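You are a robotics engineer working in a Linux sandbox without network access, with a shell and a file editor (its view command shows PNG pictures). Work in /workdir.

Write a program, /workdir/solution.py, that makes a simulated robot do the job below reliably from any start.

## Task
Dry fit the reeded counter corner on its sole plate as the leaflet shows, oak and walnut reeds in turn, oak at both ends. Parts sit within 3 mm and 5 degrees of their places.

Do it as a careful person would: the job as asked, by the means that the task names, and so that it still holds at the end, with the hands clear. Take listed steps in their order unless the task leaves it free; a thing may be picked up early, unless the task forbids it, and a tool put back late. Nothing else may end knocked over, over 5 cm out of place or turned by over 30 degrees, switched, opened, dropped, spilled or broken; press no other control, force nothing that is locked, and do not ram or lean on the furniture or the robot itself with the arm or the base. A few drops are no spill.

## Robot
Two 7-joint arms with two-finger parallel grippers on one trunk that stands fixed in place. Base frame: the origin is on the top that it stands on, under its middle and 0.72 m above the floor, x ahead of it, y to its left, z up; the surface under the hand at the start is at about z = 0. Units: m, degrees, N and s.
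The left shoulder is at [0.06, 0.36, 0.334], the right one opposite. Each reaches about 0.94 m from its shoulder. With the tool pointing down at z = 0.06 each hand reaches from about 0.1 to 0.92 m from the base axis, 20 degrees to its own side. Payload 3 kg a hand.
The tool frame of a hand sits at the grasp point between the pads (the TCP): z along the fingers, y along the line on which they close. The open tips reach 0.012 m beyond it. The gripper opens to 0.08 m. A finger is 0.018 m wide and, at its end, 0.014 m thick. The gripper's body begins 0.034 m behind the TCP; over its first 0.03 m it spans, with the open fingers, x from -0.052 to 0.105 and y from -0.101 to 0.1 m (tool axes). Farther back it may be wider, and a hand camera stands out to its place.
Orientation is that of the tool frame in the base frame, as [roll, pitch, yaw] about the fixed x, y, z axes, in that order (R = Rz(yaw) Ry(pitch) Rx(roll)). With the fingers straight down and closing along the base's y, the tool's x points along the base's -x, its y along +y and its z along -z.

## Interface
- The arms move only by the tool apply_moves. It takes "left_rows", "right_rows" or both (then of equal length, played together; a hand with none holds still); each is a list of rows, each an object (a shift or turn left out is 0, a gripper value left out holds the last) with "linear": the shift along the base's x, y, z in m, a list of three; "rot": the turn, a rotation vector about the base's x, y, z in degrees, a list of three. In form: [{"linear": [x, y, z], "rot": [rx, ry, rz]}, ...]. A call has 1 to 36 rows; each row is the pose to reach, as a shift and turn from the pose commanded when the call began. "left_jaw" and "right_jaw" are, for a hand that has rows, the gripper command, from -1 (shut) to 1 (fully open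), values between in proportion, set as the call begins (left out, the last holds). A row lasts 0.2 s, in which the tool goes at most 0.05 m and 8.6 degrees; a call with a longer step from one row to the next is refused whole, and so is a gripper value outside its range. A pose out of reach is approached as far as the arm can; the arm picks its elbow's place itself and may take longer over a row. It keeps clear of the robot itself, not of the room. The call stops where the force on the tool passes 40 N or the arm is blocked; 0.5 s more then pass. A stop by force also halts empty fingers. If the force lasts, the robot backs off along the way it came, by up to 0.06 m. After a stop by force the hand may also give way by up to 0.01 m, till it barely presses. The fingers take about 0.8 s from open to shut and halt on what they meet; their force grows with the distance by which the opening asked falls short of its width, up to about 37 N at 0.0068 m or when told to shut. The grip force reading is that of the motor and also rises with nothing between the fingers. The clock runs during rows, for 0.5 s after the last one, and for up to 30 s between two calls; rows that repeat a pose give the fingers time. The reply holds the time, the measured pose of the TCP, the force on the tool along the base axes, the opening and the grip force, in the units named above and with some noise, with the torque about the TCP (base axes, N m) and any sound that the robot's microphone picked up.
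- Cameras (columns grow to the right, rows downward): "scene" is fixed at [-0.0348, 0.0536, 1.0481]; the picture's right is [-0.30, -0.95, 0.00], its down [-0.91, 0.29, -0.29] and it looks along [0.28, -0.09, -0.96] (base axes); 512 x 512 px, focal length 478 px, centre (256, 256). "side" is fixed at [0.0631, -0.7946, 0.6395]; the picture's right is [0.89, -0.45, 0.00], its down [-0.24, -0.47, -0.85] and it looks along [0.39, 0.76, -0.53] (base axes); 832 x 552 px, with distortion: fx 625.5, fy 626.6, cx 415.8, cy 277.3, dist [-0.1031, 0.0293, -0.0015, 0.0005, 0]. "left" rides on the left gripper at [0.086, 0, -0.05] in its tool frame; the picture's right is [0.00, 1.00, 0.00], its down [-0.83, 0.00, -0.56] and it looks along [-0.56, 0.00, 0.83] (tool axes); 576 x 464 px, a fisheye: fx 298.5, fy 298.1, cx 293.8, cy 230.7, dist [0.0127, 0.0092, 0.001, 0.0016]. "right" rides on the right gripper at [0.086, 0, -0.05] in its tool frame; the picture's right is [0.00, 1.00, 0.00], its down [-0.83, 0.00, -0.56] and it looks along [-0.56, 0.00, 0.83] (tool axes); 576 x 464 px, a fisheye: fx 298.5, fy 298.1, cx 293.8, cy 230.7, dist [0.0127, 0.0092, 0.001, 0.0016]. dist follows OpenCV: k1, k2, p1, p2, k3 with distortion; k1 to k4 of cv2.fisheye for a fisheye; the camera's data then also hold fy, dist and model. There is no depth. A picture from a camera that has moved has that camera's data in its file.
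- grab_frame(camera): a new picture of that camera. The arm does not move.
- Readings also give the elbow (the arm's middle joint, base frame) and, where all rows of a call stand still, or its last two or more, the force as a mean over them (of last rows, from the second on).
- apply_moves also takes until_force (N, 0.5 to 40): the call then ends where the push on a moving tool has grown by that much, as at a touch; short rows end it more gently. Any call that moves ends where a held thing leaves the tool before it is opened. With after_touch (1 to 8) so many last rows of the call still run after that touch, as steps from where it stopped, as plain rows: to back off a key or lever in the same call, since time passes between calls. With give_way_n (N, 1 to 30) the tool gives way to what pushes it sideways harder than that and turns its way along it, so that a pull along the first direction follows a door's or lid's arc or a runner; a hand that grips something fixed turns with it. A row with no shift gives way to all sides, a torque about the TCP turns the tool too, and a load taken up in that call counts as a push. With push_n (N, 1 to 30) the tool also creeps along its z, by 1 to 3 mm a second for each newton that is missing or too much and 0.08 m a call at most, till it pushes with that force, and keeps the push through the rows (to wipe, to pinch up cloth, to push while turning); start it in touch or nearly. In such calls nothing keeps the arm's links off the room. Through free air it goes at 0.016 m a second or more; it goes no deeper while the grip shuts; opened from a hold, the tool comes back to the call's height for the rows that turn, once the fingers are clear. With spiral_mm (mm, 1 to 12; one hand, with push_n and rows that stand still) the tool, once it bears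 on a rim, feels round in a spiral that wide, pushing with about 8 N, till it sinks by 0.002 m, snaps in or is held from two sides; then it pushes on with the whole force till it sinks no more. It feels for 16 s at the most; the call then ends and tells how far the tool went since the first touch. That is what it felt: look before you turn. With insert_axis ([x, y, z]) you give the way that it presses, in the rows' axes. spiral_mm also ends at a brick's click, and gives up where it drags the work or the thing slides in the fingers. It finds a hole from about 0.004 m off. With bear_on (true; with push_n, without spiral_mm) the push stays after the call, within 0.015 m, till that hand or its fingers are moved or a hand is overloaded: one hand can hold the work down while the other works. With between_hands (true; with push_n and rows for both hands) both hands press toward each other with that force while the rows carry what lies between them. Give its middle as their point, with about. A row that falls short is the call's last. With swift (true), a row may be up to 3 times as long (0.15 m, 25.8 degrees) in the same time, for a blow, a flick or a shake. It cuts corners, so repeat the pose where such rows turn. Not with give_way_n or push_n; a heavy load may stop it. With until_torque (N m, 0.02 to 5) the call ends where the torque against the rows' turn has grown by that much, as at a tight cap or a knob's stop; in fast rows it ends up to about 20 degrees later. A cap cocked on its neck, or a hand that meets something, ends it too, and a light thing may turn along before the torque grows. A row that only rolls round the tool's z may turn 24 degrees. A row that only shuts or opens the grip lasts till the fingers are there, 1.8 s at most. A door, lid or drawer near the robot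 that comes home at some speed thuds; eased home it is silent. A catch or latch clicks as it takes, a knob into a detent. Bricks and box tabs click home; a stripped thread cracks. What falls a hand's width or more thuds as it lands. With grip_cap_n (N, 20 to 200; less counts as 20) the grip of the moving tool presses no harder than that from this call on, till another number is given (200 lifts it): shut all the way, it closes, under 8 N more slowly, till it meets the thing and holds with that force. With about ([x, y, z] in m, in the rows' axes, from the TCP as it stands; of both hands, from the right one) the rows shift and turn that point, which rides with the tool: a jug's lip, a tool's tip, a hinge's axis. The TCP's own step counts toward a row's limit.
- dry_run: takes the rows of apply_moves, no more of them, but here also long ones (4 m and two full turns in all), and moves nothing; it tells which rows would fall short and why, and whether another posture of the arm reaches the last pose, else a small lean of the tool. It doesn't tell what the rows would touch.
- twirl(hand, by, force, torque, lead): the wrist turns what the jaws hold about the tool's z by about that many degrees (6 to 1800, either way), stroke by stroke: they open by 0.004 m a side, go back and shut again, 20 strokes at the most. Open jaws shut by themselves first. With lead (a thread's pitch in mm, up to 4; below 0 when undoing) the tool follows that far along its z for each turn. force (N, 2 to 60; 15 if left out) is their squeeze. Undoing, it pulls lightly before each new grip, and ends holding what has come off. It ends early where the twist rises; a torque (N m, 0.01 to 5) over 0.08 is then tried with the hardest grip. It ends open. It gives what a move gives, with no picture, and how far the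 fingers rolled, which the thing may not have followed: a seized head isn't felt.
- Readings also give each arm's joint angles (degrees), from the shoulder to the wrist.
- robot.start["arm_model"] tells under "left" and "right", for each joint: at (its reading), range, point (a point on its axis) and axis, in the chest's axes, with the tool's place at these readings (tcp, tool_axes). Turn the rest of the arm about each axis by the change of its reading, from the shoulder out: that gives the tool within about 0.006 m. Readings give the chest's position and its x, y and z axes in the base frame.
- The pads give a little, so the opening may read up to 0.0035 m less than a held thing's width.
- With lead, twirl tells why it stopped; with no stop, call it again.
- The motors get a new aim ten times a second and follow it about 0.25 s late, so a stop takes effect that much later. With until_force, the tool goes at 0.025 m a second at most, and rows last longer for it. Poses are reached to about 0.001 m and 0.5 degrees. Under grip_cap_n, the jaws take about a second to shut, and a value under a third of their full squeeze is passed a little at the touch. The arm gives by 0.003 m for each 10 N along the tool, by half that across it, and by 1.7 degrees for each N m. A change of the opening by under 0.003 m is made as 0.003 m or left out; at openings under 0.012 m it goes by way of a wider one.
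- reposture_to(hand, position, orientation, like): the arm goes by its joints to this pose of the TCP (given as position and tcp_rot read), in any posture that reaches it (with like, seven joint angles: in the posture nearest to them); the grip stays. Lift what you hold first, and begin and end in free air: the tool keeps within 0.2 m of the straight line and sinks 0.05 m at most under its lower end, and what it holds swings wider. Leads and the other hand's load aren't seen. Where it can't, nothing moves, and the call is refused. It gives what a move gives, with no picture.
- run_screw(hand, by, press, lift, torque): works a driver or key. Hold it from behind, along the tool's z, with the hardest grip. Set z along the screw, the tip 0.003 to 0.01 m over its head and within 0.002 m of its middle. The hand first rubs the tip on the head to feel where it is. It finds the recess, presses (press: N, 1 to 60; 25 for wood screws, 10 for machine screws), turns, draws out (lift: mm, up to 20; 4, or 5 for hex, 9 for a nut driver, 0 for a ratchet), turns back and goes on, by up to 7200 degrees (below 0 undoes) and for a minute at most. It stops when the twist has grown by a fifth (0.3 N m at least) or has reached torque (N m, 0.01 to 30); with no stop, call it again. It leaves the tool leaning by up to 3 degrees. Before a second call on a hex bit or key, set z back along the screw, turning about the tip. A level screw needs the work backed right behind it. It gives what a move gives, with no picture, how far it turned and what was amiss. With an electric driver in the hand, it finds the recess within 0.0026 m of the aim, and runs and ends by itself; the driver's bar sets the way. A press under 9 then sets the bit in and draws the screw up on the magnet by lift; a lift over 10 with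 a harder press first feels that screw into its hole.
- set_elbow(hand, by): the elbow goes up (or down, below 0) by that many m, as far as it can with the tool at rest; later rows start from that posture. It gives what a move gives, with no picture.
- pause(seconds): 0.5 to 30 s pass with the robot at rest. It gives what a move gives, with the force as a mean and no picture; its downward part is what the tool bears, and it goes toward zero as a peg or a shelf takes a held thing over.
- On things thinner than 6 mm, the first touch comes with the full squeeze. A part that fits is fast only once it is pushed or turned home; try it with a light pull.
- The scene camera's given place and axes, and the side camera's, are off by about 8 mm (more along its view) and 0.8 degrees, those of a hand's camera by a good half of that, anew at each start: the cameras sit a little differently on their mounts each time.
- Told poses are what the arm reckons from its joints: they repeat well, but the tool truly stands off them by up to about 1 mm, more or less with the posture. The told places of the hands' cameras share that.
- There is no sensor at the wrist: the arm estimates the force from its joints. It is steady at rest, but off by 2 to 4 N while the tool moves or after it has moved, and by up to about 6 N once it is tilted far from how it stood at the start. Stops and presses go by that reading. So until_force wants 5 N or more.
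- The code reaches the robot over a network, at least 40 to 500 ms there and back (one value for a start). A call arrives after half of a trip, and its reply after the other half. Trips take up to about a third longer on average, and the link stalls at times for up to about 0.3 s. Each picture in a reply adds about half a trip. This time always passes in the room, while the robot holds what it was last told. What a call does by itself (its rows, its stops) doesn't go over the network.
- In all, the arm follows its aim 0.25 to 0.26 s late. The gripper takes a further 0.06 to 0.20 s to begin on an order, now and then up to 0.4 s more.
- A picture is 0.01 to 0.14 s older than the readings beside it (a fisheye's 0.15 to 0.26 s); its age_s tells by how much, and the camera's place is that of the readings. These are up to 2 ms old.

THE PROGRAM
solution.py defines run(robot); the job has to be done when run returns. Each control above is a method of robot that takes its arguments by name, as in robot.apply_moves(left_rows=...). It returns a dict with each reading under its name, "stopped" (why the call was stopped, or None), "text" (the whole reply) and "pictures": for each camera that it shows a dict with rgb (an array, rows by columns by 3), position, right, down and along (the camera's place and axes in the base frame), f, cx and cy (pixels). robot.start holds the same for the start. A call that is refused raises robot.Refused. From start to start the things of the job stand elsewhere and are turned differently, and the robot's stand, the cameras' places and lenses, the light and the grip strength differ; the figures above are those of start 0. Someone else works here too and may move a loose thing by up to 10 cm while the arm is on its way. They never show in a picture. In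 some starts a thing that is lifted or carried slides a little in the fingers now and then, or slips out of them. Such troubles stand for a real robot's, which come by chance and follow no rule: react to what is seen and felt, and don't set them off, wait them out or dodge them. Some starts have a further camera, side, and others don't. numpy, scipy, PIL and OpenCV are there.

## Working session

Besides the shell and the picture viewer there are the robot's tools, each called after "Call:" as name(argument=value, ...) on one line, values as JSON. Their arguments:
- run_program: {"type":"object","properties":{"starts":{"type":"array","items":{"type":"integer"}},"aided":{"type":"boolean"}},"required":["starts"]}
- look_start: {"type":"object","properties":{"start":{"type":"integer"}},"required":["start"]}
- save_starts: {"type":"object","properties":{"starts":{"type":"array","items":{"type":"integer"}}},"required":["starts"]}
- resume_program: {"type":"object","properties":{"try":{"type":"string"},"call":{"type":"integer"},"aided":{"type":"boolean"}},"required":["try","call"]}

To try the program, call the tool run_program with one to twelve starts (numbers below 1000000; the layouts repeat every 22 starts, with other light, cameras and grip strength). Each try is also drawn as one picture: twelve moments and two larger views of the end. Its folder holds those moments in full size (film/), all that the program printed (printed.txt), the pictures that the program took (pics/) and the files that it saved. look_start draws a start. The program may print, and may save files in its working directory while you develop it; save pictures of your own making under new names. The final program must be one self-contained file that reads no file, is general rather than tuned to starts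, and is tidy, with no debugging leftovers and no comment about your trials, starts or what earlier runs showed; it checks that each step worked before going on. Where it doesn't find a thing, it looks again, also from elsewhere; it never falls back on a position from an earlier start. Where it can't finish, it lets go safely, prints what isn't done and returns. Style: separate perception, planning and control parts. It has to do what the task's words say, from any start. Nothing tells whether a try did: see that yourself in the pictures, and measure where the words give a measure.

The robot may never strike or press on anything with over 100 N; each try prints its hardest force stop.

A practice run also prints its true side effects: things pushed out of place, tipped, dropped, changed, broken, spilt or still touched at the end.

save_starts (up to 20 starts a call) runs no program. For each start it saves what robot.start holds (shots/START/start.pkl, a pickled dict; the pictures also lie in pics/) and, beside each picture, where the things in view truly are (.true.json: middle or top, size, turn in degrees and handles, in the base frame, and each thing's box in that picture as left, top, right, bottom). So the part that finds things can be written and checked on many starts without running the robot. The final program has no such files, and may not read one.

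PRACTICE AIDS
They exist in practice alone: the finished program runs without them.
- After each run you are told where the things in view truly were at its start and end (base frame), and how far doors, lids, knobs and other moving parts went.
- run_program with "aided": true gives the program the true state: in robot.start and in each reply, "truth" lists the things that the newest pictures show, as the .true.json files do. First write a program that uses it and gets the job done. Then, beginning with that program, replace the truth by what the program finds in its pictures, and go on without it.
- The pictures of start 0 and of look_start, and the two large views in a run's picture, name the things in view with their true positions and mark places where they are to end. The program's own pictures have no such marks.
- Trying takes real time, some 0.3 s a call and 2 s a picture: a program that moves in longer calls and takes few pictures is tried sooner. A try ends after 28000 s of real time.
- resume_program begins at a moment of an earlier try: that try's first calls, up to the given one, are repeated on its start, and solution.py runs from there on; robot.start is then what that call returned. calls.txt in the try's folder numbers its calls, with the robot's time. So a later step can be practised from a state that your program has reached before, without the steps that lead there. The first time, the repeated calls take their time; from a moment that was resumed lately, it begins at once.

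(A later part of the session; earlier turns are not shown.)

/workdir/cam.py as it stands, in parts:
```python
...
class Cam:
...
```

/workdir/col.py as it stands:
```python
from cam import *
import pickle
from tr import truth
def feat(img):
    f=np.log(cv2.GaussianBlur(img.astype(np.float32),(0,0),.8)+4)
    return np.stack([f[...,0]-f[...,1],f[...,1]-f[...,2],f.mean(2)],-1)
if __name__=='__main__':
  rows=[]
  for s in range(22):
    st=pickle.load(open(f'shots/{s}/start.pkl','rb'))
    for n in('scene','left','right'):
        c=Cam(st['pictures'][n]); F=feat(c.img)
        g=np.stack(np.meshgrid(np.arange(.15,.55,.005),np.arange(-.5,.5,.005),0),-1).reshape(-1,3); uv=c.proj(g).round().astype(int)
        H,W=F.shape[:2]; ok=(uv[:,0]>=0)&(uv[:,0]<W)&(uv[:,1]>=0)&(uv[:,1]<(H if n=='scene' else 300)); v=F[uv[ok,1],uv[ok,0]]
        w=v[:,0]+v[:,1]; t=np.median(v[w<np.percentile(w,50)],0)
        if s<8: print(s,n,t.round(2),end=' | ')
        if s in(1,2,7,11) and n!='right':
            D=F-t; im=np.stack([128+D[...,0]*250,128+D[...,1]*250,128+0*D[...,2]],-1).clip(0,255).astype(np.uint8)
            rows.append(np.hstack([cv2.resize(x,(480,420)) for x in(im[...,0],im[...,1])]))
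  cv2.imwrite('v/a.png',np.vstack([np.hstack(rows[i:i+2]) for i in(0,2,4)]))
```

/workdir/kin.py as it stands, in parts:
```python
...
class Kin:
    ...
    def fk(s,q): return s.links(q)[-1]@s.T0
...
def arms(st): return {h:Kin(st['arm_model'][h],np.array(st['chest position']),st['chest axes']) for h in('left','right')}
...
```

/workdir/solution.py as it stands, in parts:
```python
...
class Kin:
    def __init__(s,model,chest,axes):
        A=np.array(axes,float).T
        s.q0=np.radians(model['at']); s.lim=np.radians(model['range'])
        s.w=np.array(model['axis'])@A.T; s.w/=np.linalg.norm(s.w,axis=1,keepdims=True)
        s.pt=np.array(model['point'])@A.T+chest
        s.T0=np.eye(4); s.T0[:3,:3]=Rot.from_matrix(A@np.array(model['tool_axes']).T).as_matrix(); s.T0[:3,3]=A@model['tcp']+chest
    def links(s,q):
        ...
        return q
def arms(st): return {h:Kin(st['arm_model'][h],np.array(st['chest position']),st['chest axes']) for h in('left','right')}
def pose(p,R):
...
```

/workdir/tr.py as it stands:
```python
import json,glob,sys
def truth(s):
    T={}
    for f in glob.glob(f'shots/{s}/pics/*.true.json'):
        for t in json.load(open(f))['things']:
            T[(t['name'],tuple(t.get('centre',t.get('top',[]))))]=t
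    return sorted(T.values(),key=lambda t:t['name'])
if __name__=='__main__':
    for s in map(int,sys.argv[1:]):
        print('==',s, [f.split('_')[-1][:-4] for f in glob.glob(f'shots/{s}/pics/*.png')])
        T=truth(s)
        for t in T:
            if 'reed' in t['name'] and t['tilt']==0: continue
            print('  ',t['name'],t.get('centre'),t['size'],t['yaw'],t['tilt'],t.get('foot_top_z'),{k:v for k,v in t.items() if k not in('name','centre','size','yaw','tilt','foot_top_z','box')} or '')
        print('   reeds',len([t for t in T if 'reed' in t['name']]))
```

View /workdir/v/a.png

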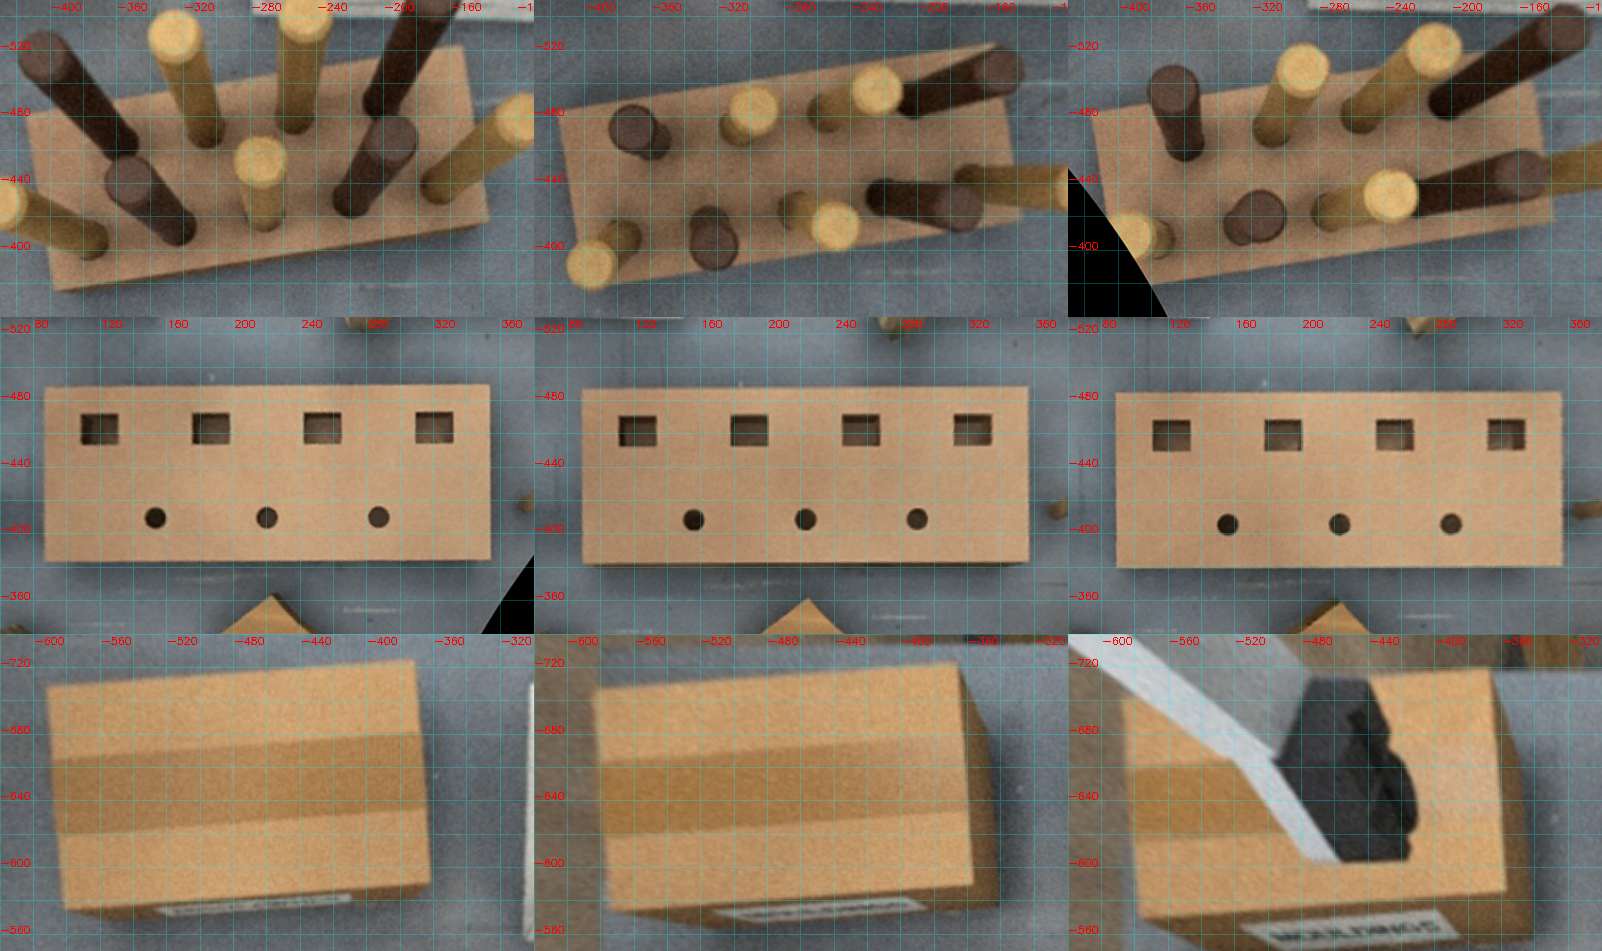

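View /workdir/v/b.png

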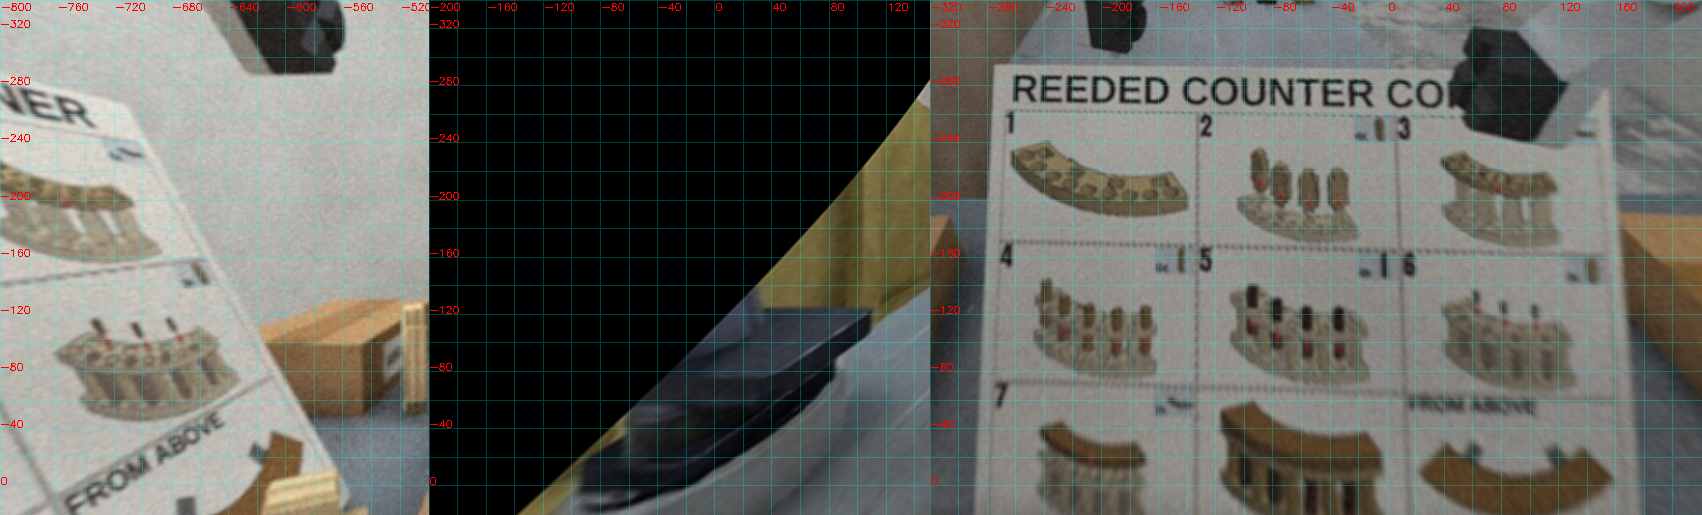

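```bash
cd /workdir; python3 -c "
from col import *
for s in range(0,22,3):
    st=pickle.load(open(f'shots/{s}/start.pkl','rb'))
    for h in('left','right'):
        p=st['pictures'][h]; c=Cam(p); R=Rot.from_euler('xyz',st[h+'_tcp_rot'],degrees=True).as_matrix()
        print(s,h,(R.T@(c.p-st[h+'_position'])*1e3).round(1),(R.T@c.R)[:,2].round(3),p['f'],p['cx'],p['cy'],p['rgb'].shape[:2],np.round(p['dist'],3),end=' | ')
    print()
o=pickle.load(open('runs/006_start21/out.pkl','rb'))
for e in o[1:31:2]:
    h=e['cam']; c=Cam(e['pic']); st=e['state']; R=Rot.from_euler('xyz',st[h+'_tcp_rot'],degrees=True).as_matrix(); F=feat(c.img)[40:280,100:480].reshape(-1,3); w=F[:,0]+F[:,1]
    print(h,(R.T@(c.p-st[h+'_position'])*1e3).round(1),np.median(F[w<np.percentile(w,5)+.15],0).round(3))
"
```

```text
0 left [ 87.5   0.7 -50.2] [-0.562 -0.001  0.827] 298.5 293.8 230.7 (464, 576) [0.013 0.009 0.001 0.002] | 0 right [ 86.9  -0.4 -50.5] [-0.561 -0.001  0.828] 298.5 293.8 230.7 (464, 576) [0.013 0.009 0.001 0.002] | 
3 left [ 87.1   0.2 -50.3] [-0.563  0.001  0.827] 298.5 293.8 230.7 (464, 576) [0.013 0.009 0.001 0.002] | 3 right [ 86.7  -0.2 -50.5] [-0.563  0.001  0.827] 298.5 293.8 230.7 (464, 576) [0.013 0.009 0.001 0.002] | 
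6 left [ 86.1   1.2 -50.4] [-0.562 -0.     0.827] 298.5 293.8 230.7 (464, 576) [0.013 0.009 0.001 0.002] | 6 right [ 86.5   0.4 -50.3] [-0.563  0.     0.826] 298.5 293.8 230.7 (464, 576) [0.013 0.009 0.001 0.002] | 
9 left [ 86.1   1.2 -50.1] [-0.561  0.     0.828] 298.5 293.8 230.7 (464, 576) [0.013 0.009 0.001 0.002] | 9 right [ 86.7   0.5 -50.5] [-0.56   0.001  0.828] 298.5 293.8 230.7 (464, 576) [0.013 0.009 0.001 0.002] | 
12 left [ 86.7  -1.5 -50.5] [-0.562  0.     0.827] 298.5 293.8 230.7 (464, 576) [0.013 0.009 0.001 0.002] | 12 right [ 86.   -0.7 -50.3] [-0.562  0.001  0.827] 298.5 293.8 230.7 (464, 576) [0.013 0.009 0.001 0.002] | 
15 left [ 86.7   0.9 -50.3] [-0.561  0.     0.828] 298.5 293.8 230.7 (464, 576) [0.013 0.009 0.001 0.002] | 15 right [ 86.5   0.1 -50.5] [-0.562 -0.001  0.827] 298.5 293.8 230.7 (464, 576) [0.013 0.009 0.001 0.002] | 
18 left [ 87.   -0.9 -50.5] [-0.562  0.001  0.827] 298.5 293.8 230.7 (464, 576) [0.013 0.009 0.001 0.002] | 18 right [ 86.2  -0.3 -50.5] [-0.562  0.     0.827] 298.5 293.8 230.7 (464, 576) [0.013 0.009 0.001 0.002] | 
21 left [ 87.1  -0.6 -50.4] [-0.562 -0.     0.827] 298.5 293.8 230.7 (464, 576) [0.013 0.009 0.001 0.002] | 21 right [ 86.3  -0.7 -50.6] [-0.561 -0.001  0.828] 298.5 293.8 230.7 (464, 576) [0.013 0.009 0.001 0.002] | 
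left [ 86.7  -1.5 -50.5] [-0.053 -0.04   4.278]
left [ 86.8  -0.7 -49.9] [-0.057 -0.042  4.326]
left [ 87.    0.6 -50.4] [-0.055 -0.042  4.345]
left [ 86.4  -0.8 -50.6] [-0.058 -0.042  4.362]
left [ 87.5   0.6 -50.7] [-0.058 -0.042  4.281]
left [ 87.3  -0.1 -50.2] [-0.046 -0.035  4.304]
left [ 86.9  -0.5 -50.1] [-0.045 -0.034  4.204]
right [ 87.2  -0.5 -49.9] [-0.062 -0.038  4.32 ]
right [ 86.1   0.2 -50.7] [-0.065 -0.041  4.314]
right [ 86.1   0.4 -50.5] [-0.065 -0.04   4.344]
right [ 86.5  -1.  -50.4] [-0.061 -0.037  4.261]
right [ 86.2  -0.  -50.7] [-0.055 -0.034  4.399]
right [ 86.4   0.6 -50.5] [-0.058 -0.037  4.34 ]
right [ 85.8  -0.4 -50.2] [-0.059 -0.037  4.326]
right [ 85.7  -0.7 -50.4] [-0.053 -0.032  4.385]
```

```bash
cd /workdir; python3 -c "
from col import *
from kin import *
st0=pickle.load(open('shots/21/start.pkl','rb')); K=arms(st0)
o=pickle.load(open('runs/006_start21/out.pkl','rb'))
np.set_printoptions(suppress=True,linewidth=200)
for i,e in enumerate(o[1:],1):
    h=e['cam']; c=Cam(e['pic']); st=e['state']; R=Rot.from_euler('xyz',st[h+'_tcp_rot'],degrees=True).as_matrix()
    M=np.array([[0,1,0],[-.827,0,-.562],[-.562,0,.827]]).T; Rc=c.R@M.T
    d=c.p-st[h+'_position']-Rc@[.0865,0,-.0503]
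    print(i,h,np.round(st[h+'_position'],3),np.round(st[h+'_tcp_rot']),'d',(d*1e3).round(1),'rot',Rot.from_matrix(Rc@R.T).as_rotvec(degrees=True).round(2),'fk',((K[h].fk(np.radians(st[h+'_joint angles']))[:3,3]-st[h+'_position'])*1e3).round(1))
"
```

```text
1 left [0.446 0.277 0.228] [-180.   -0.  120.] d [-1.1 -0.4  0.3] rot [-0.08  0.03  0.22] fk [-0.2 -0.3 -0.3]
2 left [0.442 0.27  0.229] [-180.    0.  180.] d [-0.7 -0.7  0.1] rot [-0.05 -0.05  0.21] fk [0.4 0.  0.3]
3 left [0.485 0.27  0.302] [180. -20. 180.] d [-0.5 -0.6 -0.3] rot [0.   0.01 0.06] fk [ 0.3 -0.  -0.3]
4 left [0.45  0.261 0.257] [180. -10.  90.] d [-1.  -0.7 -0.2] rot [-0.01  0.02  0.17] fk [ 0.4 -0.3  0.4]
5 left [0.433 0.24  0.225] [ 180.   10. -120.] d [-0.9 -0.2  0. ] rot [0.02 0.05 0.03] fk [ 0.1 -0.3  0.2]
6 left [0.407 0.034 0.182] [-180.   20.   90.] d [-1.2 -0.8  0.5] rot [-0.04  0.08  0.02] fk [ 0.2 -0.5 -0. ]
7 left [0.386 0.012 0.168] [180.  20. 135.] d [-0.7 -0.6  0.3] rot [-0.03  0.02 -0.02] fk [ 0.  -0.3  0.4]
8 left [ 0.384 -0.01   0.189] [ 180.   10. -180.] d [-0.6 -0.5  0.1] rot [-0.07  0.08 -0.07] fk [ 0.4 -0.7  0.9]
9 left [ 0.391 -0.026  0.189] [ 180.   10. -135.] d [-1.1 -0.4  0.2] rot [ 0.01  0.04 -0.13] fk [ 0.1 -0.6  0.2]
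10 left [0.423 0.006 0.188] [180.  10.  45.] d [-1.2 -0.6  0.2] rot [-0.03  0.08  0.02] fk [ 0.6  0.2 -0.2]
11 left [0.604 0.444 0.333] [-180.  -10. -160.] d [-0.7 -0.5 -0. ] rot [-0.01  0.01 -0.08] fk [0.5 0.3 0.2]
12 left [0.565 0.355 0.311] [-180.   10. -120.] d [-0.9  0.2 -0.1] rot [-0.14  0.02  0.07] fk [ 0.2  0.2 -0.2]
13 left [0.575 0.122 0.375] [180.   0. 160.] d [-0.5 -0.1 -0.3] rot [-0.    0.01  0.18] fk [-0.  -0.5 -0. ]
14 right [0.334 0.05  0.178] [-180.  -25.  180.] d [ 0.1 -0.7  0.2] rot [ 0.02 -0.   -0.04] fk [0.2 0.2 0.5]
15 right [0.288 0.059 0.187] [ 180.  -10. -135.] d [-0.4 -0.8 -0.3] rot [-0.03 -0.    0.22] fk [ 0.3 -0.1  0.1]
16 right [0.28  0.092 0.162] [180. -20. -90.] d [-0.6  0.  -0.3] rot [ 0.06 -0.03 -0.08] fk [ 0.  -0.1 -0.1]
17 right [0.28  0.006 0.241] [-180.    0.  -90.] d [-0.3  0.2  0.1] rot [-0.15  0.1   0.04] fk [0.3 0.2 0.1]
18 right [0.262 0.068 0.196] [180. -15. -45.] d [-0.4 -0.5  0.1] rot [-0.09 -0.02  0.2 ] fk [ 0.1 -0.6  0.1]
19 right [0.255 0.05  0.195] [-180.  -15.    0.] d [-0.5 -0.3  0.1] rot [ 0.01  0.06 -0.13] fk [ 0.1 -0.2 -0.1]
20 right [0.254 0.05  0.205] [-180.    0.  180.] d [-0.  -0.4  0.1] rot [0.   0.01 0.06] fk [-0.3  0.   0.2]
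21 right [0.299 0.032 0.186] [-180.  -15.  135.] d [-0.4 -0.6  0.2] rot [-0.02 -0.08  0.23] fk [ 0.4 -0.5  0.3]
22 right [0.28  0.009 0.183] [180. -20.  90.] d [-0.7 -0.8 -0.1] rot [-0.09  0.09  0.17] fk [ 0.3 -0.2  0.4]
23 right [ 0.164 -0.028  0.169] [-180.   20. -150.] d [ 0.1 -0.   0.4] rot [ 0.01  0.01 -0.04] fk [-0.4 -0.2 -0. ]
24 right [ 0.195 -0.034  0.189] [180.  10. -80.] d [-0.1 -0.1  0.1] rot [-0.01 -0.05 -0.06] fk [ 0.3 -0.3 -0.2]
25 right [ 0.421 -0.2    0.225] [ 180.  -10. -120.] d [-0.5  0.4  0.1] rot [-0.08 -0.08  0.1 ] fk [-0.3  0.   0.3]
26 right [ 0.421 -0.2    0.225] [-180.  -10.  180.] d [ 0.2 -0.4  0.1] rot [-0.02 -0.06  0.09] fk [ 0.4 -0.2  0.6]
27 right [ 0.42  -0.201  0.226] [180. -10. 120.] d [ 0.1 -0.8 -0.1] rot [-0.07  0.07  0.18] fk [ 0.3 -0.4  0.1]
28 right [ 0.604 -0.395  0.333] [180. -10. 160.] d [ 0.2 -0.1  0.2] rot [-0.05 -0.04 -0.04] fk [-0.4 -0.6  0.2]
29 right [ 0.565 -0.305  0.311] [180.  10. 120.] d [-0.2 -1.   0.3] rot [-0.03  0.09  0.04] fk [-0.2 -0.2 -0.2]
30 right [ 0.575 -0.024  0.374] [-180.   -0. -160.] d [-0.  -0.5  0.4] rot [ 0.07 -0.06 -0.05] fk [ 0.1 -0.4  0.1]
31 left [0.42 0.09 0.23] [180.  55.  90.] d [-1.  -1.5  0.2] rot [-0.04  0.07  0.04] fk [-0.1  0.3 -0.6]
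32 left [0.42 0.09 0.23] [-180.   55.   90.] d [-0.9 -0.7  0.3] rot [-0.03  0.01  0.12] fk [ 0.2 -0.2  0.1]
33 right [ 0.42 -0.15  0.28] [-180.    0.  -90.] d [-0.2 -0.2 -0.2] rot [-0.03  0.01 -0.07] fk [0.  0.1 0.2]
34 left [0.42 0.09 0.23] [-180.   55.   90.] d [-0.9 -0.8  0.3] rot [-0.03  0.01  0.12] fk [ 0.2 -0.3  0.1]
35 right [ 0.42 -0.15  0.28] [-180.    0.  -90.] d [-0.2 -0.1 -0.1] rot [-0.03  0.01  0.03] fk [ 0.4 -0.4  0.3]
36 left [0.42 0.09 0.23] [-180.   55.   90.] d [-0.9 -0.7  0.3] rot [-0.03  0.01  0.12] fk [ 0.2 -0.2  0.1]
37 right [ 0.42 -0.15  0.28] [180.  -0.  90.] d [ 0.  -0.9  0.1] rot [-0.09 -0.02 -0.  ] fk [ 0.2 -0.1  0.1]
```

```bash
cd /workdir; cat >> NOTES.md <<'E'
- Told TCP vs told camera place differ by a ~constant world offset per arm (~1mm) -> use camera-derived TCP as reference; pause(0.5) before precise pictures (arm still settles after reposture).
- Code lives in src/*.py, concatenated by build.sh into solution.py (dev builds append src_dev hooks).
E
mkdir -p src; cat > src/00_geometry.py <<'E'
"""Dry fit the reeded counter corner on its sole plate.

The leaflet's order is kept: four studs, the top rib, five oak reeds, four
walnut reeds, three dowels, the cap.

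The file has five parts: geometry, the models of the things and of the robot,
perception, planning and control. The job at the end ties them together.
Lengths are in metres; a pose is a 4 x 4 matrix in the base frame.
"""
import heapq
import itertools
from dataclasses import dataclass, field

import cv2
import numpy as np
from scipy.ndimage import gaussian_filter1d
from scipy.spatial.transform import Rotation

# =============================================================================
# Geometry
# =============================================================================

MM = 0.001
EYE = np.eye(4)
UP = np.array([0.0, 0.0, 1.0])


def pose(position, rotation=None):
    out = np.eye(4)
    out[:3, 3] = position
    if rotation is not None:
        out[:3, :3] = rotation
    return out


def shift(x=0.0, y=0.0, z=0.0):
    return pose((x, y, z))


def turn(axis, degrees):
    return pose((0, 0, 0), Rotation.from_euler(axis, degrees, degrees=True).as_matrix())


def twist(step):
    """The pose given by a shift (first three) and a rotation vector (last three)."""
    return pose(step[:3], Rotation.from_rotvec(step[3:]).as_matrix())


def untwist(frame):
    return np.r_[frame[:3, 3], Rotation.from_matrix(frame[:3, :3]).as_rotvec()]


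def inverse(frame):
    return pose(-frame[:3, :3].T @ frame[:3, 3], frame[:3, :3].T)


def carry(frame, points):
    return np.asarray(points) @ frame[:3, :3].T + frame[:3, 3]


def raised(frame, height):
    return shift(z=height) @ frame


def difference(start, end):
    """The shift and rotation vector, in base axes, that lead from one pose to another."""
    spin = Rotation.from_matrix(end[:3, :3] @ start[:3, :3].T).as_rotvec()
    return np.r_[end[:3, 3] - start[:3, 3], spin]


def heading(frame, column=0):
    return np.degrees(np.arctan2(frame[1, column], frame[0, column]))


def lean_of(frame):
    """Degrees between a pose's z axis and the vertical, either way up."""
    return np.degrees(np.arccos(min(1.0, abs(frame[2, 2]))))


def dot(a, b):
    return (a * b).sum(-1)


def length(vectors):
    return np.linalg.norm(vectors, axis=-1)


def unit(vectors):
    return vectors / (length(vectors)[..., None] + 1e-12)


def times(matrices, vectors):
    return (matrices @ np.asarray(vectors)[..., None])[..., 0]


def ramp(values, low, high):
    return np.clip((values - low) / (high - low), 0.0, 1.0)


class Boxes:
    """A set of oriented boxes: a pose and three half sizes each."""

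    CORNERS = np.array(list(itertools.product((-1.0, 1.0), repeat=3)))

    def __init__(self, frames=(), halves=()):
        self.frames = np.asarray(frames, float).reshape(-1, 4, 4)
        self.halves = np.asarray(halves, float).reshape(-1, 3)

    @classmethod
    def spanning(cls, *spans):
        """Boxes from (x0, x1, y0, y1, z0, z1) in millimetres."""
        spans = np.array(spans, float).reshape(-1, 3, 2) * MM
        return cls([pose(s.mean(1)) for s in spans], np.abs(spans[..., 1] - spans[..., 0]) / 2)

    @classmethod
    def around(cls, centres, radii):
        return cls([pose(c) for c in centres], np.repeat(radii, 3))

    @classmethod
    def joined(cls, sets):
        sets = [cls()] + list(sets)
        return cls(np.concatenate([s.frames for s in sets]), np.concatenate([s.halves for s in sets]))

    def __len__(self):
        return len(self.halves)

    def __add__(self, other):
        return Boxes.joined([self, other])

    def __getitem__(self, index):
        return Boxes(self.frames[index], self.halves[index])

    @property
    def centres(self):
        return self.frames[:, :3, 3]

    def placed(self, frames):
        """The set at one pose, or one copy of it for each of many poses."""
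        frames = np.reshape(frames, (-1, 1, 4, 4))
        return Boxes(frames @ self.frames, np.tile(self.halves, (len(frames), 1)))

    def grown(self, margin):
        return Boxes(self.frames, self.halves + margin)

    def corners(self):
        return times(self.frames[:, None, :3, :3], self.CORNERS * self.halves[:, None]) + self.centres[:, None]

    def lowest(self):
        return self.centres[:, 2] - dot(np.abs(self.frames[:, 2, :3]), self.halves)

    def distances(self, points):
        """The distance of each point from each box; zero inside."""
        local = np.einsum("nkj,kji->nki", points[:, None] - self.centres, self.frames[:, :3, :3])
        return length(np.maximum(np.abs(local) - self.halves, 0.0))

    def gaps(self, other, within=0.03):
        """The gap between each pair of boxes, below zero where they overlap, cut off at `within`."""
        out = np.full((len(self), len(other)), within)
        near = other.distances(self.centres) - length(self.halves)[:, None] < within
        i, j = np.nonzero(near)
        a = np.swapaxes(self.frames[i, :3, :3], 1, 2)
        b = np.swapaxes(other.frames[j, :3, :3], 1, 2)
        crossed = np.cross(a[:, :, None], b[:, None]).reshape(-1, 9, 3)
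        axes = np.concatenate([a, b, crossed], 1)
        size = length(axes)
        axes = axes / np.maximum(size, 1e-6)[..., None]
        reach = (times(np.abs(axes @ np.swapaxes(a, 1, 2)), self.halves[i])
                 + times(np.abs(axes @ np.swapaxes(b, 1, 2)), other.halves[j]))
        apart = np.abs(times(axes, other.centres[j] - self.centres[i])) - reach
        out[i, j] = np.minimum(np.where(size > 1e-3, apart, -np.inf).max(1, initial=-np.inf), within)
        return out

    def hits(self, origin, rays):
        """How far each unit ray from the origin runs before it enters a box."""
        axes = self.frames[:, :3, :3]
        start = np.einsum("kj,kji->ki", origin - self.centres, axes)
        pace = 1.0 / (np.einsum("nj,kji->nki", rays, axes) + 1e-12)
        slack = self.halves * np.abs(pace)
        enter, leave = (-start * pace - slack).max(-1), (-start * pace + slack).min(-1)
        return np.where((enter < leave) & (enter > 0), enter, np.inf).min(1, initial=np.inf)


E
cat > src/10_models.py <<'E'
# =============================================================================
# Models of the things
# =============================================================================

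ARC_INNER, ARC_OUTER, ARC_HALF_ANGLE = 135 * MM, 193 * MM, 45.0
STUD_RADIUS, STUD_ANGLES = 152 * MM, (-36.0, -12.0, 12.0, 36.0)
REED_RADIUS, REED_ANGLES = 177.5 * MM, tuple(9.75 * k for k in range(-4, 5))
DOWEL_RADIUS, DOWEL_ANGLES = 152 * MM, (-24.0, 0.0, 24.0)
PLATE_HEIGHT, RIB_HEIGHT, CAP_HEIGHT = 24 * MM, 18 * MM, 22 * MM
STUD_LENGTH, STUD_WIDTH, STUD_THICKNESS = 102 * MM, 40 * MM, 18 * MM
TENON_LENGTH, TENON_WIDTH = 16 * MM, 22 * MM
REED_LENGTH, REED_WIDTH, REED_DEPTH = 105 * MM, 22 * MM, 18 * MM
DOWEL_LENGTH, DOWEL_WIDTH, DOWEL_DEPTH = 28 * MM, 12 * MM, 14 * MM
PLAY = 0.4 * MM
RACK_HEIGHT, RACK_FLOOR = 30 * MM, 6 * MM
LEAFLET_WIDTH, LEAFLET_LENGTH, LEAFLET_LEAN = 0.45, 0.32, 30.0


@dataclass(eq=False)
class Shape:
    """What a kind of thing looks like and what room it takes.

    `edges` has a row for each sample of an edge: its place, its direction and
    the normals of the two faces that meet there. `rims` marks the samples on
    the border of a top face, which show even where they are no outline.
    """
    name: str
    material: str
    edges: np.ndarray
    rims: np.ndarray
    boxes: Boxes
    skin: np.ndarray
    spacing: float
    bright: bool = False
    round: bool = False
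    size: tuple = (0.0, 0.0, 0.0)


def on_arc(radius, angle, height=0.0):
    """A pose on an arc about the origin, with x along the arc and y toward its centre."""
    return turn("z", angle) @ shift(radius, 0, height) @ turn("z", 90)


def rectangle(width, depth):
    return np.array([[1, 1], [-1, 1], [-1, -1], [1, -1]]) * (width / 2, depth / 2)


def circle(diameter, count=32):
    angles = np.arange(count) * 2 * np.pi / count
    return np.c_[np.cos(angles), np.sin(angles)] * diameter / 2


def sample_edge(start, end, face_a, face_b, spacing):
    count = max(1, round(length(end - start) / spacing))
    return [(start + (end - start) * (k + 0.5) / count, unit(end - start), face_a, face_b) for k in range(count)]


def loft_edges(rings, spacing):
    """The edges of a convex solid given by (polygon, height) rings from its foot to its top."""
    rings = np.array([np.c_[polygon, np.full(len(polygon), z)] for polygon, z in rings])
    after = np.roll(rings, -1, 1)
    walls = unit(np.cross(after[:-1] - rings[:-1], rings[1:] - rings[:-1]))
    faces = np.concatenate([np.broadcast_to(-UP, walls[:1].shape), walls, np.broadcast_to(UP, walls[:1].shape)])
    edges = []
    for i, j in np.ndindex(rings.shape[:2]):
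        edges += sample_edge(rings[i, j], after[i, j], faces[i + 1, j], faces[i, j], spacing)
        if i < len(walls) and length(rings[i + 1, j] - rings[i, j]) > spacing:
            edges += sample_edge(rings[i, j], rings[i + 1, j], walls[i, j], walls[i, j - 1], spacing)
    return np.array(edges)


def chamfered(section, height, chamfer):
    """Rings of a bar with chamfered ends; section(less) is its polygon, narrower by `less`."""
    end, half = section(2 * chamfer), height / 2
    return [(end, -half), (section(0), chamfer - half), (section(0), half - chamfer), (end, half)]


def along_axis(height):
    return np.outer(np.linspace(-0.4, 0.4, 9) * height, UP)


def rod_shape(name, material, width, height, chamfer):
    spacing = width / 10
    edges = loft_edges(chamfered(lambda less: circle(width - less), height, chamfer), spacing)
    boxes = Boxes([turn("z", a) for a in (0, 60, 120)], [(0.49 * width, 0.26 * width, height / 2)] * 3)
    return Shape(name, material, edges, np.zeros(len(edges), bool), boxes, along_axis(height), spacing,
                 round=True, size=(width, width, height))


def stud_shape():
    spacing, half = 2 * MM, STUD_LENGTH / 2 - TENON_LENGTH
    boxes = Boxes([EYE, EYE], [(STUD_WIDTH / 2, STUD_THICKNESS / 2, half),
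                               (TENON_WIDTH / 2, STUD_THICKNESS / 2, STUD_LENGTH / 2)])
    body = loft_edges([(rectangle(STUD_WIDTH, STUD_THICKNESS), z) for z in (-half, half)], spacing)
    tenons = loft_edges(chamfered(lambda less: rectangle(TENON_WIDTH - less, STUD_THICKNESS - less),
                                  STUD_LENGTH, 1.5 * MM), spacing)
    edges = np.concatenate([body[np.abs(body[:, 0, 0]) > TENON_WIDTH / 2], tenons[np.abs(tenons[:, 0, 2]) > half]])
    return Shape("stud", "plywood", edges, np.zeros(len(edges), bool), boxes, along_axis(STUD_LENGTH), spacing,
                 size=(STUD_WIDTH, STUD_THICKNESS, STUD_LENGTH))


def arc_outline(inner=ARC_INNER, outer=ARC_OUTER, half_angle=ARC_HALF_ANGLE):
    angles = np.radians(np.linspace(-half_angle, half_angle, 61))
    ring = np.c_[np.cos(angles), np.sin(angles)]
    return np.concatenate([ring * outer, ring[::-1] * inner])


def arc_holes(with_dowels):
    holes = [(on_arc(REED_RADIUS, a), circle(REED_WIDTH + 2 * PLAY, 24)) for a in REED_ANGLES]
    holes += [(on_arc(STUD_RADIUS, a), rectangle(TENON_WIDTH + 2 * PLAY, STUD_THICKNESS + 2 * PLAY))
              for a in STUD_ANGLES]
    if with_dowels:
        holes += [(on_arc(DOWEL_RADIUS, a), circle(DOWEL_WIDTH + 2 * PLAY, 16)) for a in DOWEL_ANGLES]
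    return [polygon @ frame[:2, :2].T + frame[:2, 3] for frame, polygon in holes]


def arc_shape(name, material, height, holes=()):
    """A quarter ring; its origin is the ring's centre, level with its underside."""
    spacing, edges = 3 * MM, []
    for polygon in [arc_outline()] + [hole[::-1] for hole in holes]:
        corners = np.c_[polygon, np.full(len(polygon), height)]
        for start, end in zip(corners, np.roll(corners, -1, 0)):
            edges += sample_edge(start, end, UP, unit(np.cross(end - start, UP)), spacing)
    middle, width = (ARC_INNER + ARC_OUTER) / 2, ARC_OUTER - ARC_INNER
    angles = np.linspace(-40.5, 40.5, 10)
    boxes = Boxes([on_arc(middle, a, height / 2) for a in angles], [(14 * MM, width / 2, height / 2)] * len(angles))
    skin = np.array([on_arc(r, a, height)[:3, 3] for r in (139 * MM, 164 * MM) for a in (-42, -24, -5, 5, 24, 42)])
    return Shape(name, material, np.array(edges), np.ones(len(edges), bool), boxes, skin, spacing,
                 bright=bool(holes), size=(width, width, height))


def block_shape(name, material, width, depth, height):
    spacing = 5 * MM
    edges = loft_edges([(rectangle(width, depth), z) for z in (0, height)], spacing)
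    skin = np.c_[rectangle(0.9 * width, 0.8 * depth), np.full(4, height)]
    return Shape(name, material, edges, edges[:, 2, 2] > 0.99,
                 Boxes(shift(z=height / 2), (width / 2, depth / 2, height / 2)), skin, spacing,
                 size=(width, depth, height))


def leaflet_shape():
    """A board that leans back, toward its x, from the middle of its foot."""
    board = turn("y", LEAFLET_LEAN - 90) @ shift(LEAFLET_LENGTH / 2, 0, -2 * MM)
    flat = block_shape("leaflet", "paper", LEAFLET_LENGTH, LEAFLET_WIDTH, 2 * MM)
    edges = flat.edges[flat.rims] @ board[:3, :3].T
    edges[:, 0] += board[:3, 3]
    return Shape("leaflet", "paper", edges, np.ones(len(edges), bool), flat.boxes.placed(board),
                 carry(board, flat.skin), flat.spacing, bright=True)


PLATE = arc_shape("sole plate", "plywood", PLATE_HEIGHT, arc_holes(False))
RIB = arc_shape("top rib", "plywood", RIB_HEIGHT, arc_holes(True))
CAP = arc_shape("cap", "oak board", CAP_HEIGHT)
STUD = stud_shape()
OAK_REED = rod_shape("oak reed", "oak", REED_WIDTH, REED_LENGTH, 1.5 * MM)
WALNUT_REED = rod_shape("walnut reed", "walnut", REED_WIDTH, REED_LENGTH, 1.5 * MM)
DOWEL = rod_shape("dowel", "beech", DOWEL_WIDTH, DOWEL_LENGTH, 1.0 * MM)
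RACK = block_shape("rack", "fibreboard", 0.266, 0.106, RACK_HEIGHT)
CARTON = block_shape("carton", "card", 0.220, 0.134, 0.080)
LEAFLET = leaflet_shape()
BRACKETS = Boxes([on_arc(ARC_INNER - 12 * MM, a, 10 * MM) for a in (-27, 27)], [(10 * MM, 13 * MM, 10 * MM)] * 2)


@dataclass(eq=False)
class Thing:
    shape: Shape
    pose: np.ndarray
    fitted: bool = False

    @property
    def boxes(self):
        return self.shape.boxes.placed(self.pose)

    @property
    def middle(self):
        return self.boxes.centres.mean(0)

    def at(self, frame):
        return Thing(self.shape, frame)


# =============================================================================
# Model of the robot
# =============================================================================

HANDS = ("left", "right")
JAW_OPEN = 80 * MM
FINGER_TIP = 12 * MM
TOOL_DOWN = turn("y", 180)
CAMERA_MOUNT = shift(0.0864, 0, -0.0503) @ turn("y", -34.2) @ turn("z", 90)
CAMERA_POST = Boxes.spanning((-140, 75, -65, 65, 0, 150), (-150, -20, -45, 45, 0, 1000))
PALM = Boxes.spanning((-22, 22, -102, 102, -60, -34), (-33, 33, -104, 104, -110, -60),
                      (-53, -30, -18, 18, -88, -44), (70, 107, -18, 18, -88, -44),
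                      (20, 80, -10, 10, -100, -66), (-46, 46, -100, 100, -160, -110))


def fingers(opening):
    """Both fingers in the tool frame, each as a pad and two steps of its slanting stem."""
    half = opening / 2 / MM
    return Boxes.spanning(*[(-x, x, side * (half + near), side * (half + far), low, high) for side in (-1, 1)
                            for x, near, far, low, high in ((9, 0, 14, -8, 12), (10, 3, 20, -18, -8),
                                                            (11, 3, 27, -34, -18))])


def about(axis, angles):
    x, y, z = axis
    skew = np.array([[0, -z, y], [z, 0, -x], [-y, x, 0.0]])
    angles = np.asarray(angles)[..., None, None]
    return np.eye(3) + np.sin(angles) * skew + (1 - np.cos(angles)) * (skew @ skew)


def angle_about(axis, start, end):
    return np.arctan2(dot(np.cross(start, end), axis), dot(start, end) - dot(start, axis) * dot(end, axis))


def two_turns(outer, inner, start, end, branch):
    """The angles about two crossing axes that take one vector to another, inner turn first."""
    cosine, normal = outer @ inner, np.cross(outer, inner)
    a = (cosine * dot(start, inner) - dot(end, outer)) / (cosine ** 2 - 1)
    b = (cosine * dot(end, outer) - dot(start, inner)) / (cosine ** 2 - 1)
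    c = branch * np.sqrt((dot(start, start) - a * a - b * b - 2 * a * b * cosine) / (normal @ normal))
    between = a[..., None] * outer + b[..., None] * inner + c[..., None] * normal
    return angle_about(outer, between, end), angle_about(inner, start, between)


class ArmModel:
    """Kinematics of one arm, and balls that stand for its links. Joint angles are in radians."""

    def __init__(self, start, hand):
        model = start["arm_model"][hand]
        chest = pose(start["chest position"], np.array(start["chest axes"]).T)
        self.side = 1.0 if hand == "left" else -1.0
        self.zero, self.limits = np.radians(model["at"]), np.radians(model["range"])
        self.axes = unit(np.array(model["axis"]) @ chest[:3, :3].T)
        self.points = carry(chest, model["point"])
        self.tool = chest @ pose(model["tcp"], Rotation.from_matrix(np.array(model["tool_axes"]).T).as_matrix())
        self.shoulder = self.points[1]
        self.ball_links, self.ball_centres, self.ball_radii = map(np.array, zip(*self._balls()))
        links = self.ball_links
        self.ball_pairs = np.nonzero((links[:, None] >= 5) & (links[:, None] - links[None] >= 4))

    def _balls(self):
        shoulder, elbow, wrist = self.points[[1, 3, 5]]
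        upper = unit(self.points[2] - shoulder)
        fore = self.axes[4] * np.sign(self.axes[4] @ (wrist - elbow))
        inward = -self.side * self.axes[5]
        balls = [(0, shoulder - UP * d, 0.068) for d in (0.0, 0.06, 0.12, 0.18, 0.24, 0.30)]
        balls += [(0, shoulder - (0.07, 0, 0.30), 0.085)]
        balls += [(1, shoulder + self.axes[1] * d, 0.062) for d in (-0.06, 0.06)]
        balls += [(2, shoulder + upper * d, 0.062) for d in (0.07, 0.14, 0.21)]
        balls += [(3, elbow + self.axes[3] * d, 0.062) for d in (-0.05, 0.05)]
        balls += [(4, wrist - fore * d, 0.06) for d in (0.32, 0.26, 0.21)]
        balls += [(5, wrist - fore * d + inward * 0.075, 0.04) for d in (0.16, 0.11, 0.055, 0.0)]
        balls += [(5, wrist + inward * 0.02, 0.055)]
        balls += [(6, carry(self.tool, (0, 0, -z)), 0.048) for z in (0.14, 0.19, 0.24)]
        balls += [(7, carry(self.tool, (0, y, -0.07)), 0.038) for y in (-0.07, -0.035, 0, 0.035, 0.07)]
        balls += [(7, carry(self.tool, (0.088, 0, -0.066)), 0.025)]
        balls += [(7, carry(self.tool, (0, y, -0.01)), 0.022) for y in (-0.045, 0.045)]
        return balls

    def _links(self, joints):
        frames = [np.broadcast_to(EYE, joints.shape[:-1] + (4, 4))]
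        for i, (axis, point) in enumerate(zip(self.axes, self.points)):
            step = frames[0].copy()
            step[..., :3, :3] = about(axis, joints[..., i] - self.zero[i])
            step[..., :3, 3] = point - step[..., :3, :3] @ point
            frames.append(frames[-1] @ step)
        return np.stack(frames, -3)

    def forward(self, joints):
        return self._links(joints)[..., 7, :, :] @ self.tool

    def balls(self, joints):
        frames = self._links(joints)[..., self.ball_links, :, :]
        return times(frames[..., :3, :3], self.ball_centres) + frames[..., :3, 3]

    def own_gap(self, joints):
        """The least gap between the arm's far and near links."""
        centres, (i, j) = self.balls(joints), self.ball_pairs
        return (length(centres[..., i, :] - centres[..., j, :]) - self.ball_radii[i] - self.ball_radii[j]).min(-1)

    def margins(self, joints):
        return np.degrees(np.minimum(joints - self.limits[:, 0], self.limits[:, 1] - joints))

    def postures(self, tool, count=110):
        """All postures that reach a tool pose, found by sweeping the last joint."""
        shoulder, elbow, wrist, axes = *self.points[[1, 3, 5]], self.axes
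        motion = tool @ inverse(self.tool)
        t7 = np.linspace(*self.limits[6], count) - self.zero[6]
        r7 = about(axes[6], t7)
        seen = times(r7, carry(inverse(motion), shoulder) - self.points[6]) + self.points[6] - wrist
        upper, fore = shoulder - elbow, wrist - elbow
        found = []
        with np.errstate(invalid="ignore"):
            bend = np.arccos((upper @ upper + fore @ fore - dot(seen, seen)) / (2 * length(upper) * length(fore)))
            now = angle_about(axes[3], upper, fore)
            t4 = np.sign(now) * bend - now
            for wrist_branch, shoulder_branch in itertools.product((1, -1), repeat=2):
                t6, t5 = two_turns(axes[5], axes[4], times(about(axes[3], -t4), upper) - fore, seen, wrist_branch)
                outer = about(axes[3], t4) @ about(axes[4], -t5) @ about(axes[5], -t6) @ r7
                inner = motion[:3, :3] @ np.swapaxes(outer, 1, 2)
                t1, t2 = two_turns(axes[0], axes[1], axes[2], inner @ axes[2], shoulder_branch)
                left = np.swapaxes(about(axes[0], t1) @ about(axes[1], t2), 1, 2) @ inner
                t3 = angle_about(axes[2], axes[3], left @ axes[3])
                found.append(np.c_[t1, t2, t3, t4, -t5, -t6, t7] + self.zero)
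            middle = self.limits.mean(1)
            found = (np.concatenate(found) - middle + np.pi) % (2 * np.pi) - np.pi + middle
            return found[self.margins(found).min(1) > 0]

    def follow(self, joints, tools):
        """The postures of least motion along a row of tool poses, or None where it loses them."""
        track = []
        for tool in tools:
            for _ in range(8):
                links = self._links(joints)
                now = links[7] @ self.tool
                error = difference(now, tool)
                if length(error) < 5e-4:
                    break
                axes = times(links[:7, :3, :3], self.axes)
                points = times(links[:7, :3, :3], self.points) + links[:7, :3, 3]
                jacobian = np.c_[np.cross(axes, now[:3, 3] - points), axes].T
                joints = joints + jacobian.T @ np.linalg.solve(jacobian @ jacobian.T + 1e-5 * np.eye(6), error)
            else:
                return None
            track.append(joints)
        return np.array(track)


E
cat > src/20_perception.py <<'E'
# =============================================================================
# Perception: pictures
# =============================================================================

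# Each material's range of hue (degrees) and of saturation, in log colour ratios against the bench top.
MATERIALS = {"plywood": (54, 76, 0.26, 0.72), "oak": (55, 76, 0.46, 1.3), "oak board": (42, 60, 0.62, 1.4),
             "walnut": (5, 42, 0.22, 1.1), "beech": (44, 66, 0.32, 0.85), "fibreboard": (30, 50, 0.32, 0.75),
             "card": (43, 62, 0.46, 1.2)}
MATERIAL_NAMES = list(MATERIALS) + ["paper"]


def lookup(image, pixels):
    """Values of an image at a two-dimensional array of sub-pixel places."""
    return cv2.remap(image, pixels.astype(np.float32), None, cv2.INTER_LINEAR, borderMode=cv2.BORDER_REPLICATE)


class Lens:
    """A hand's fisheye camera, with what has been learnt of how it sits on its mount."""

    def __init__(self, picture):
        self.focal = np.array([picture["f"], picture["fy"]])
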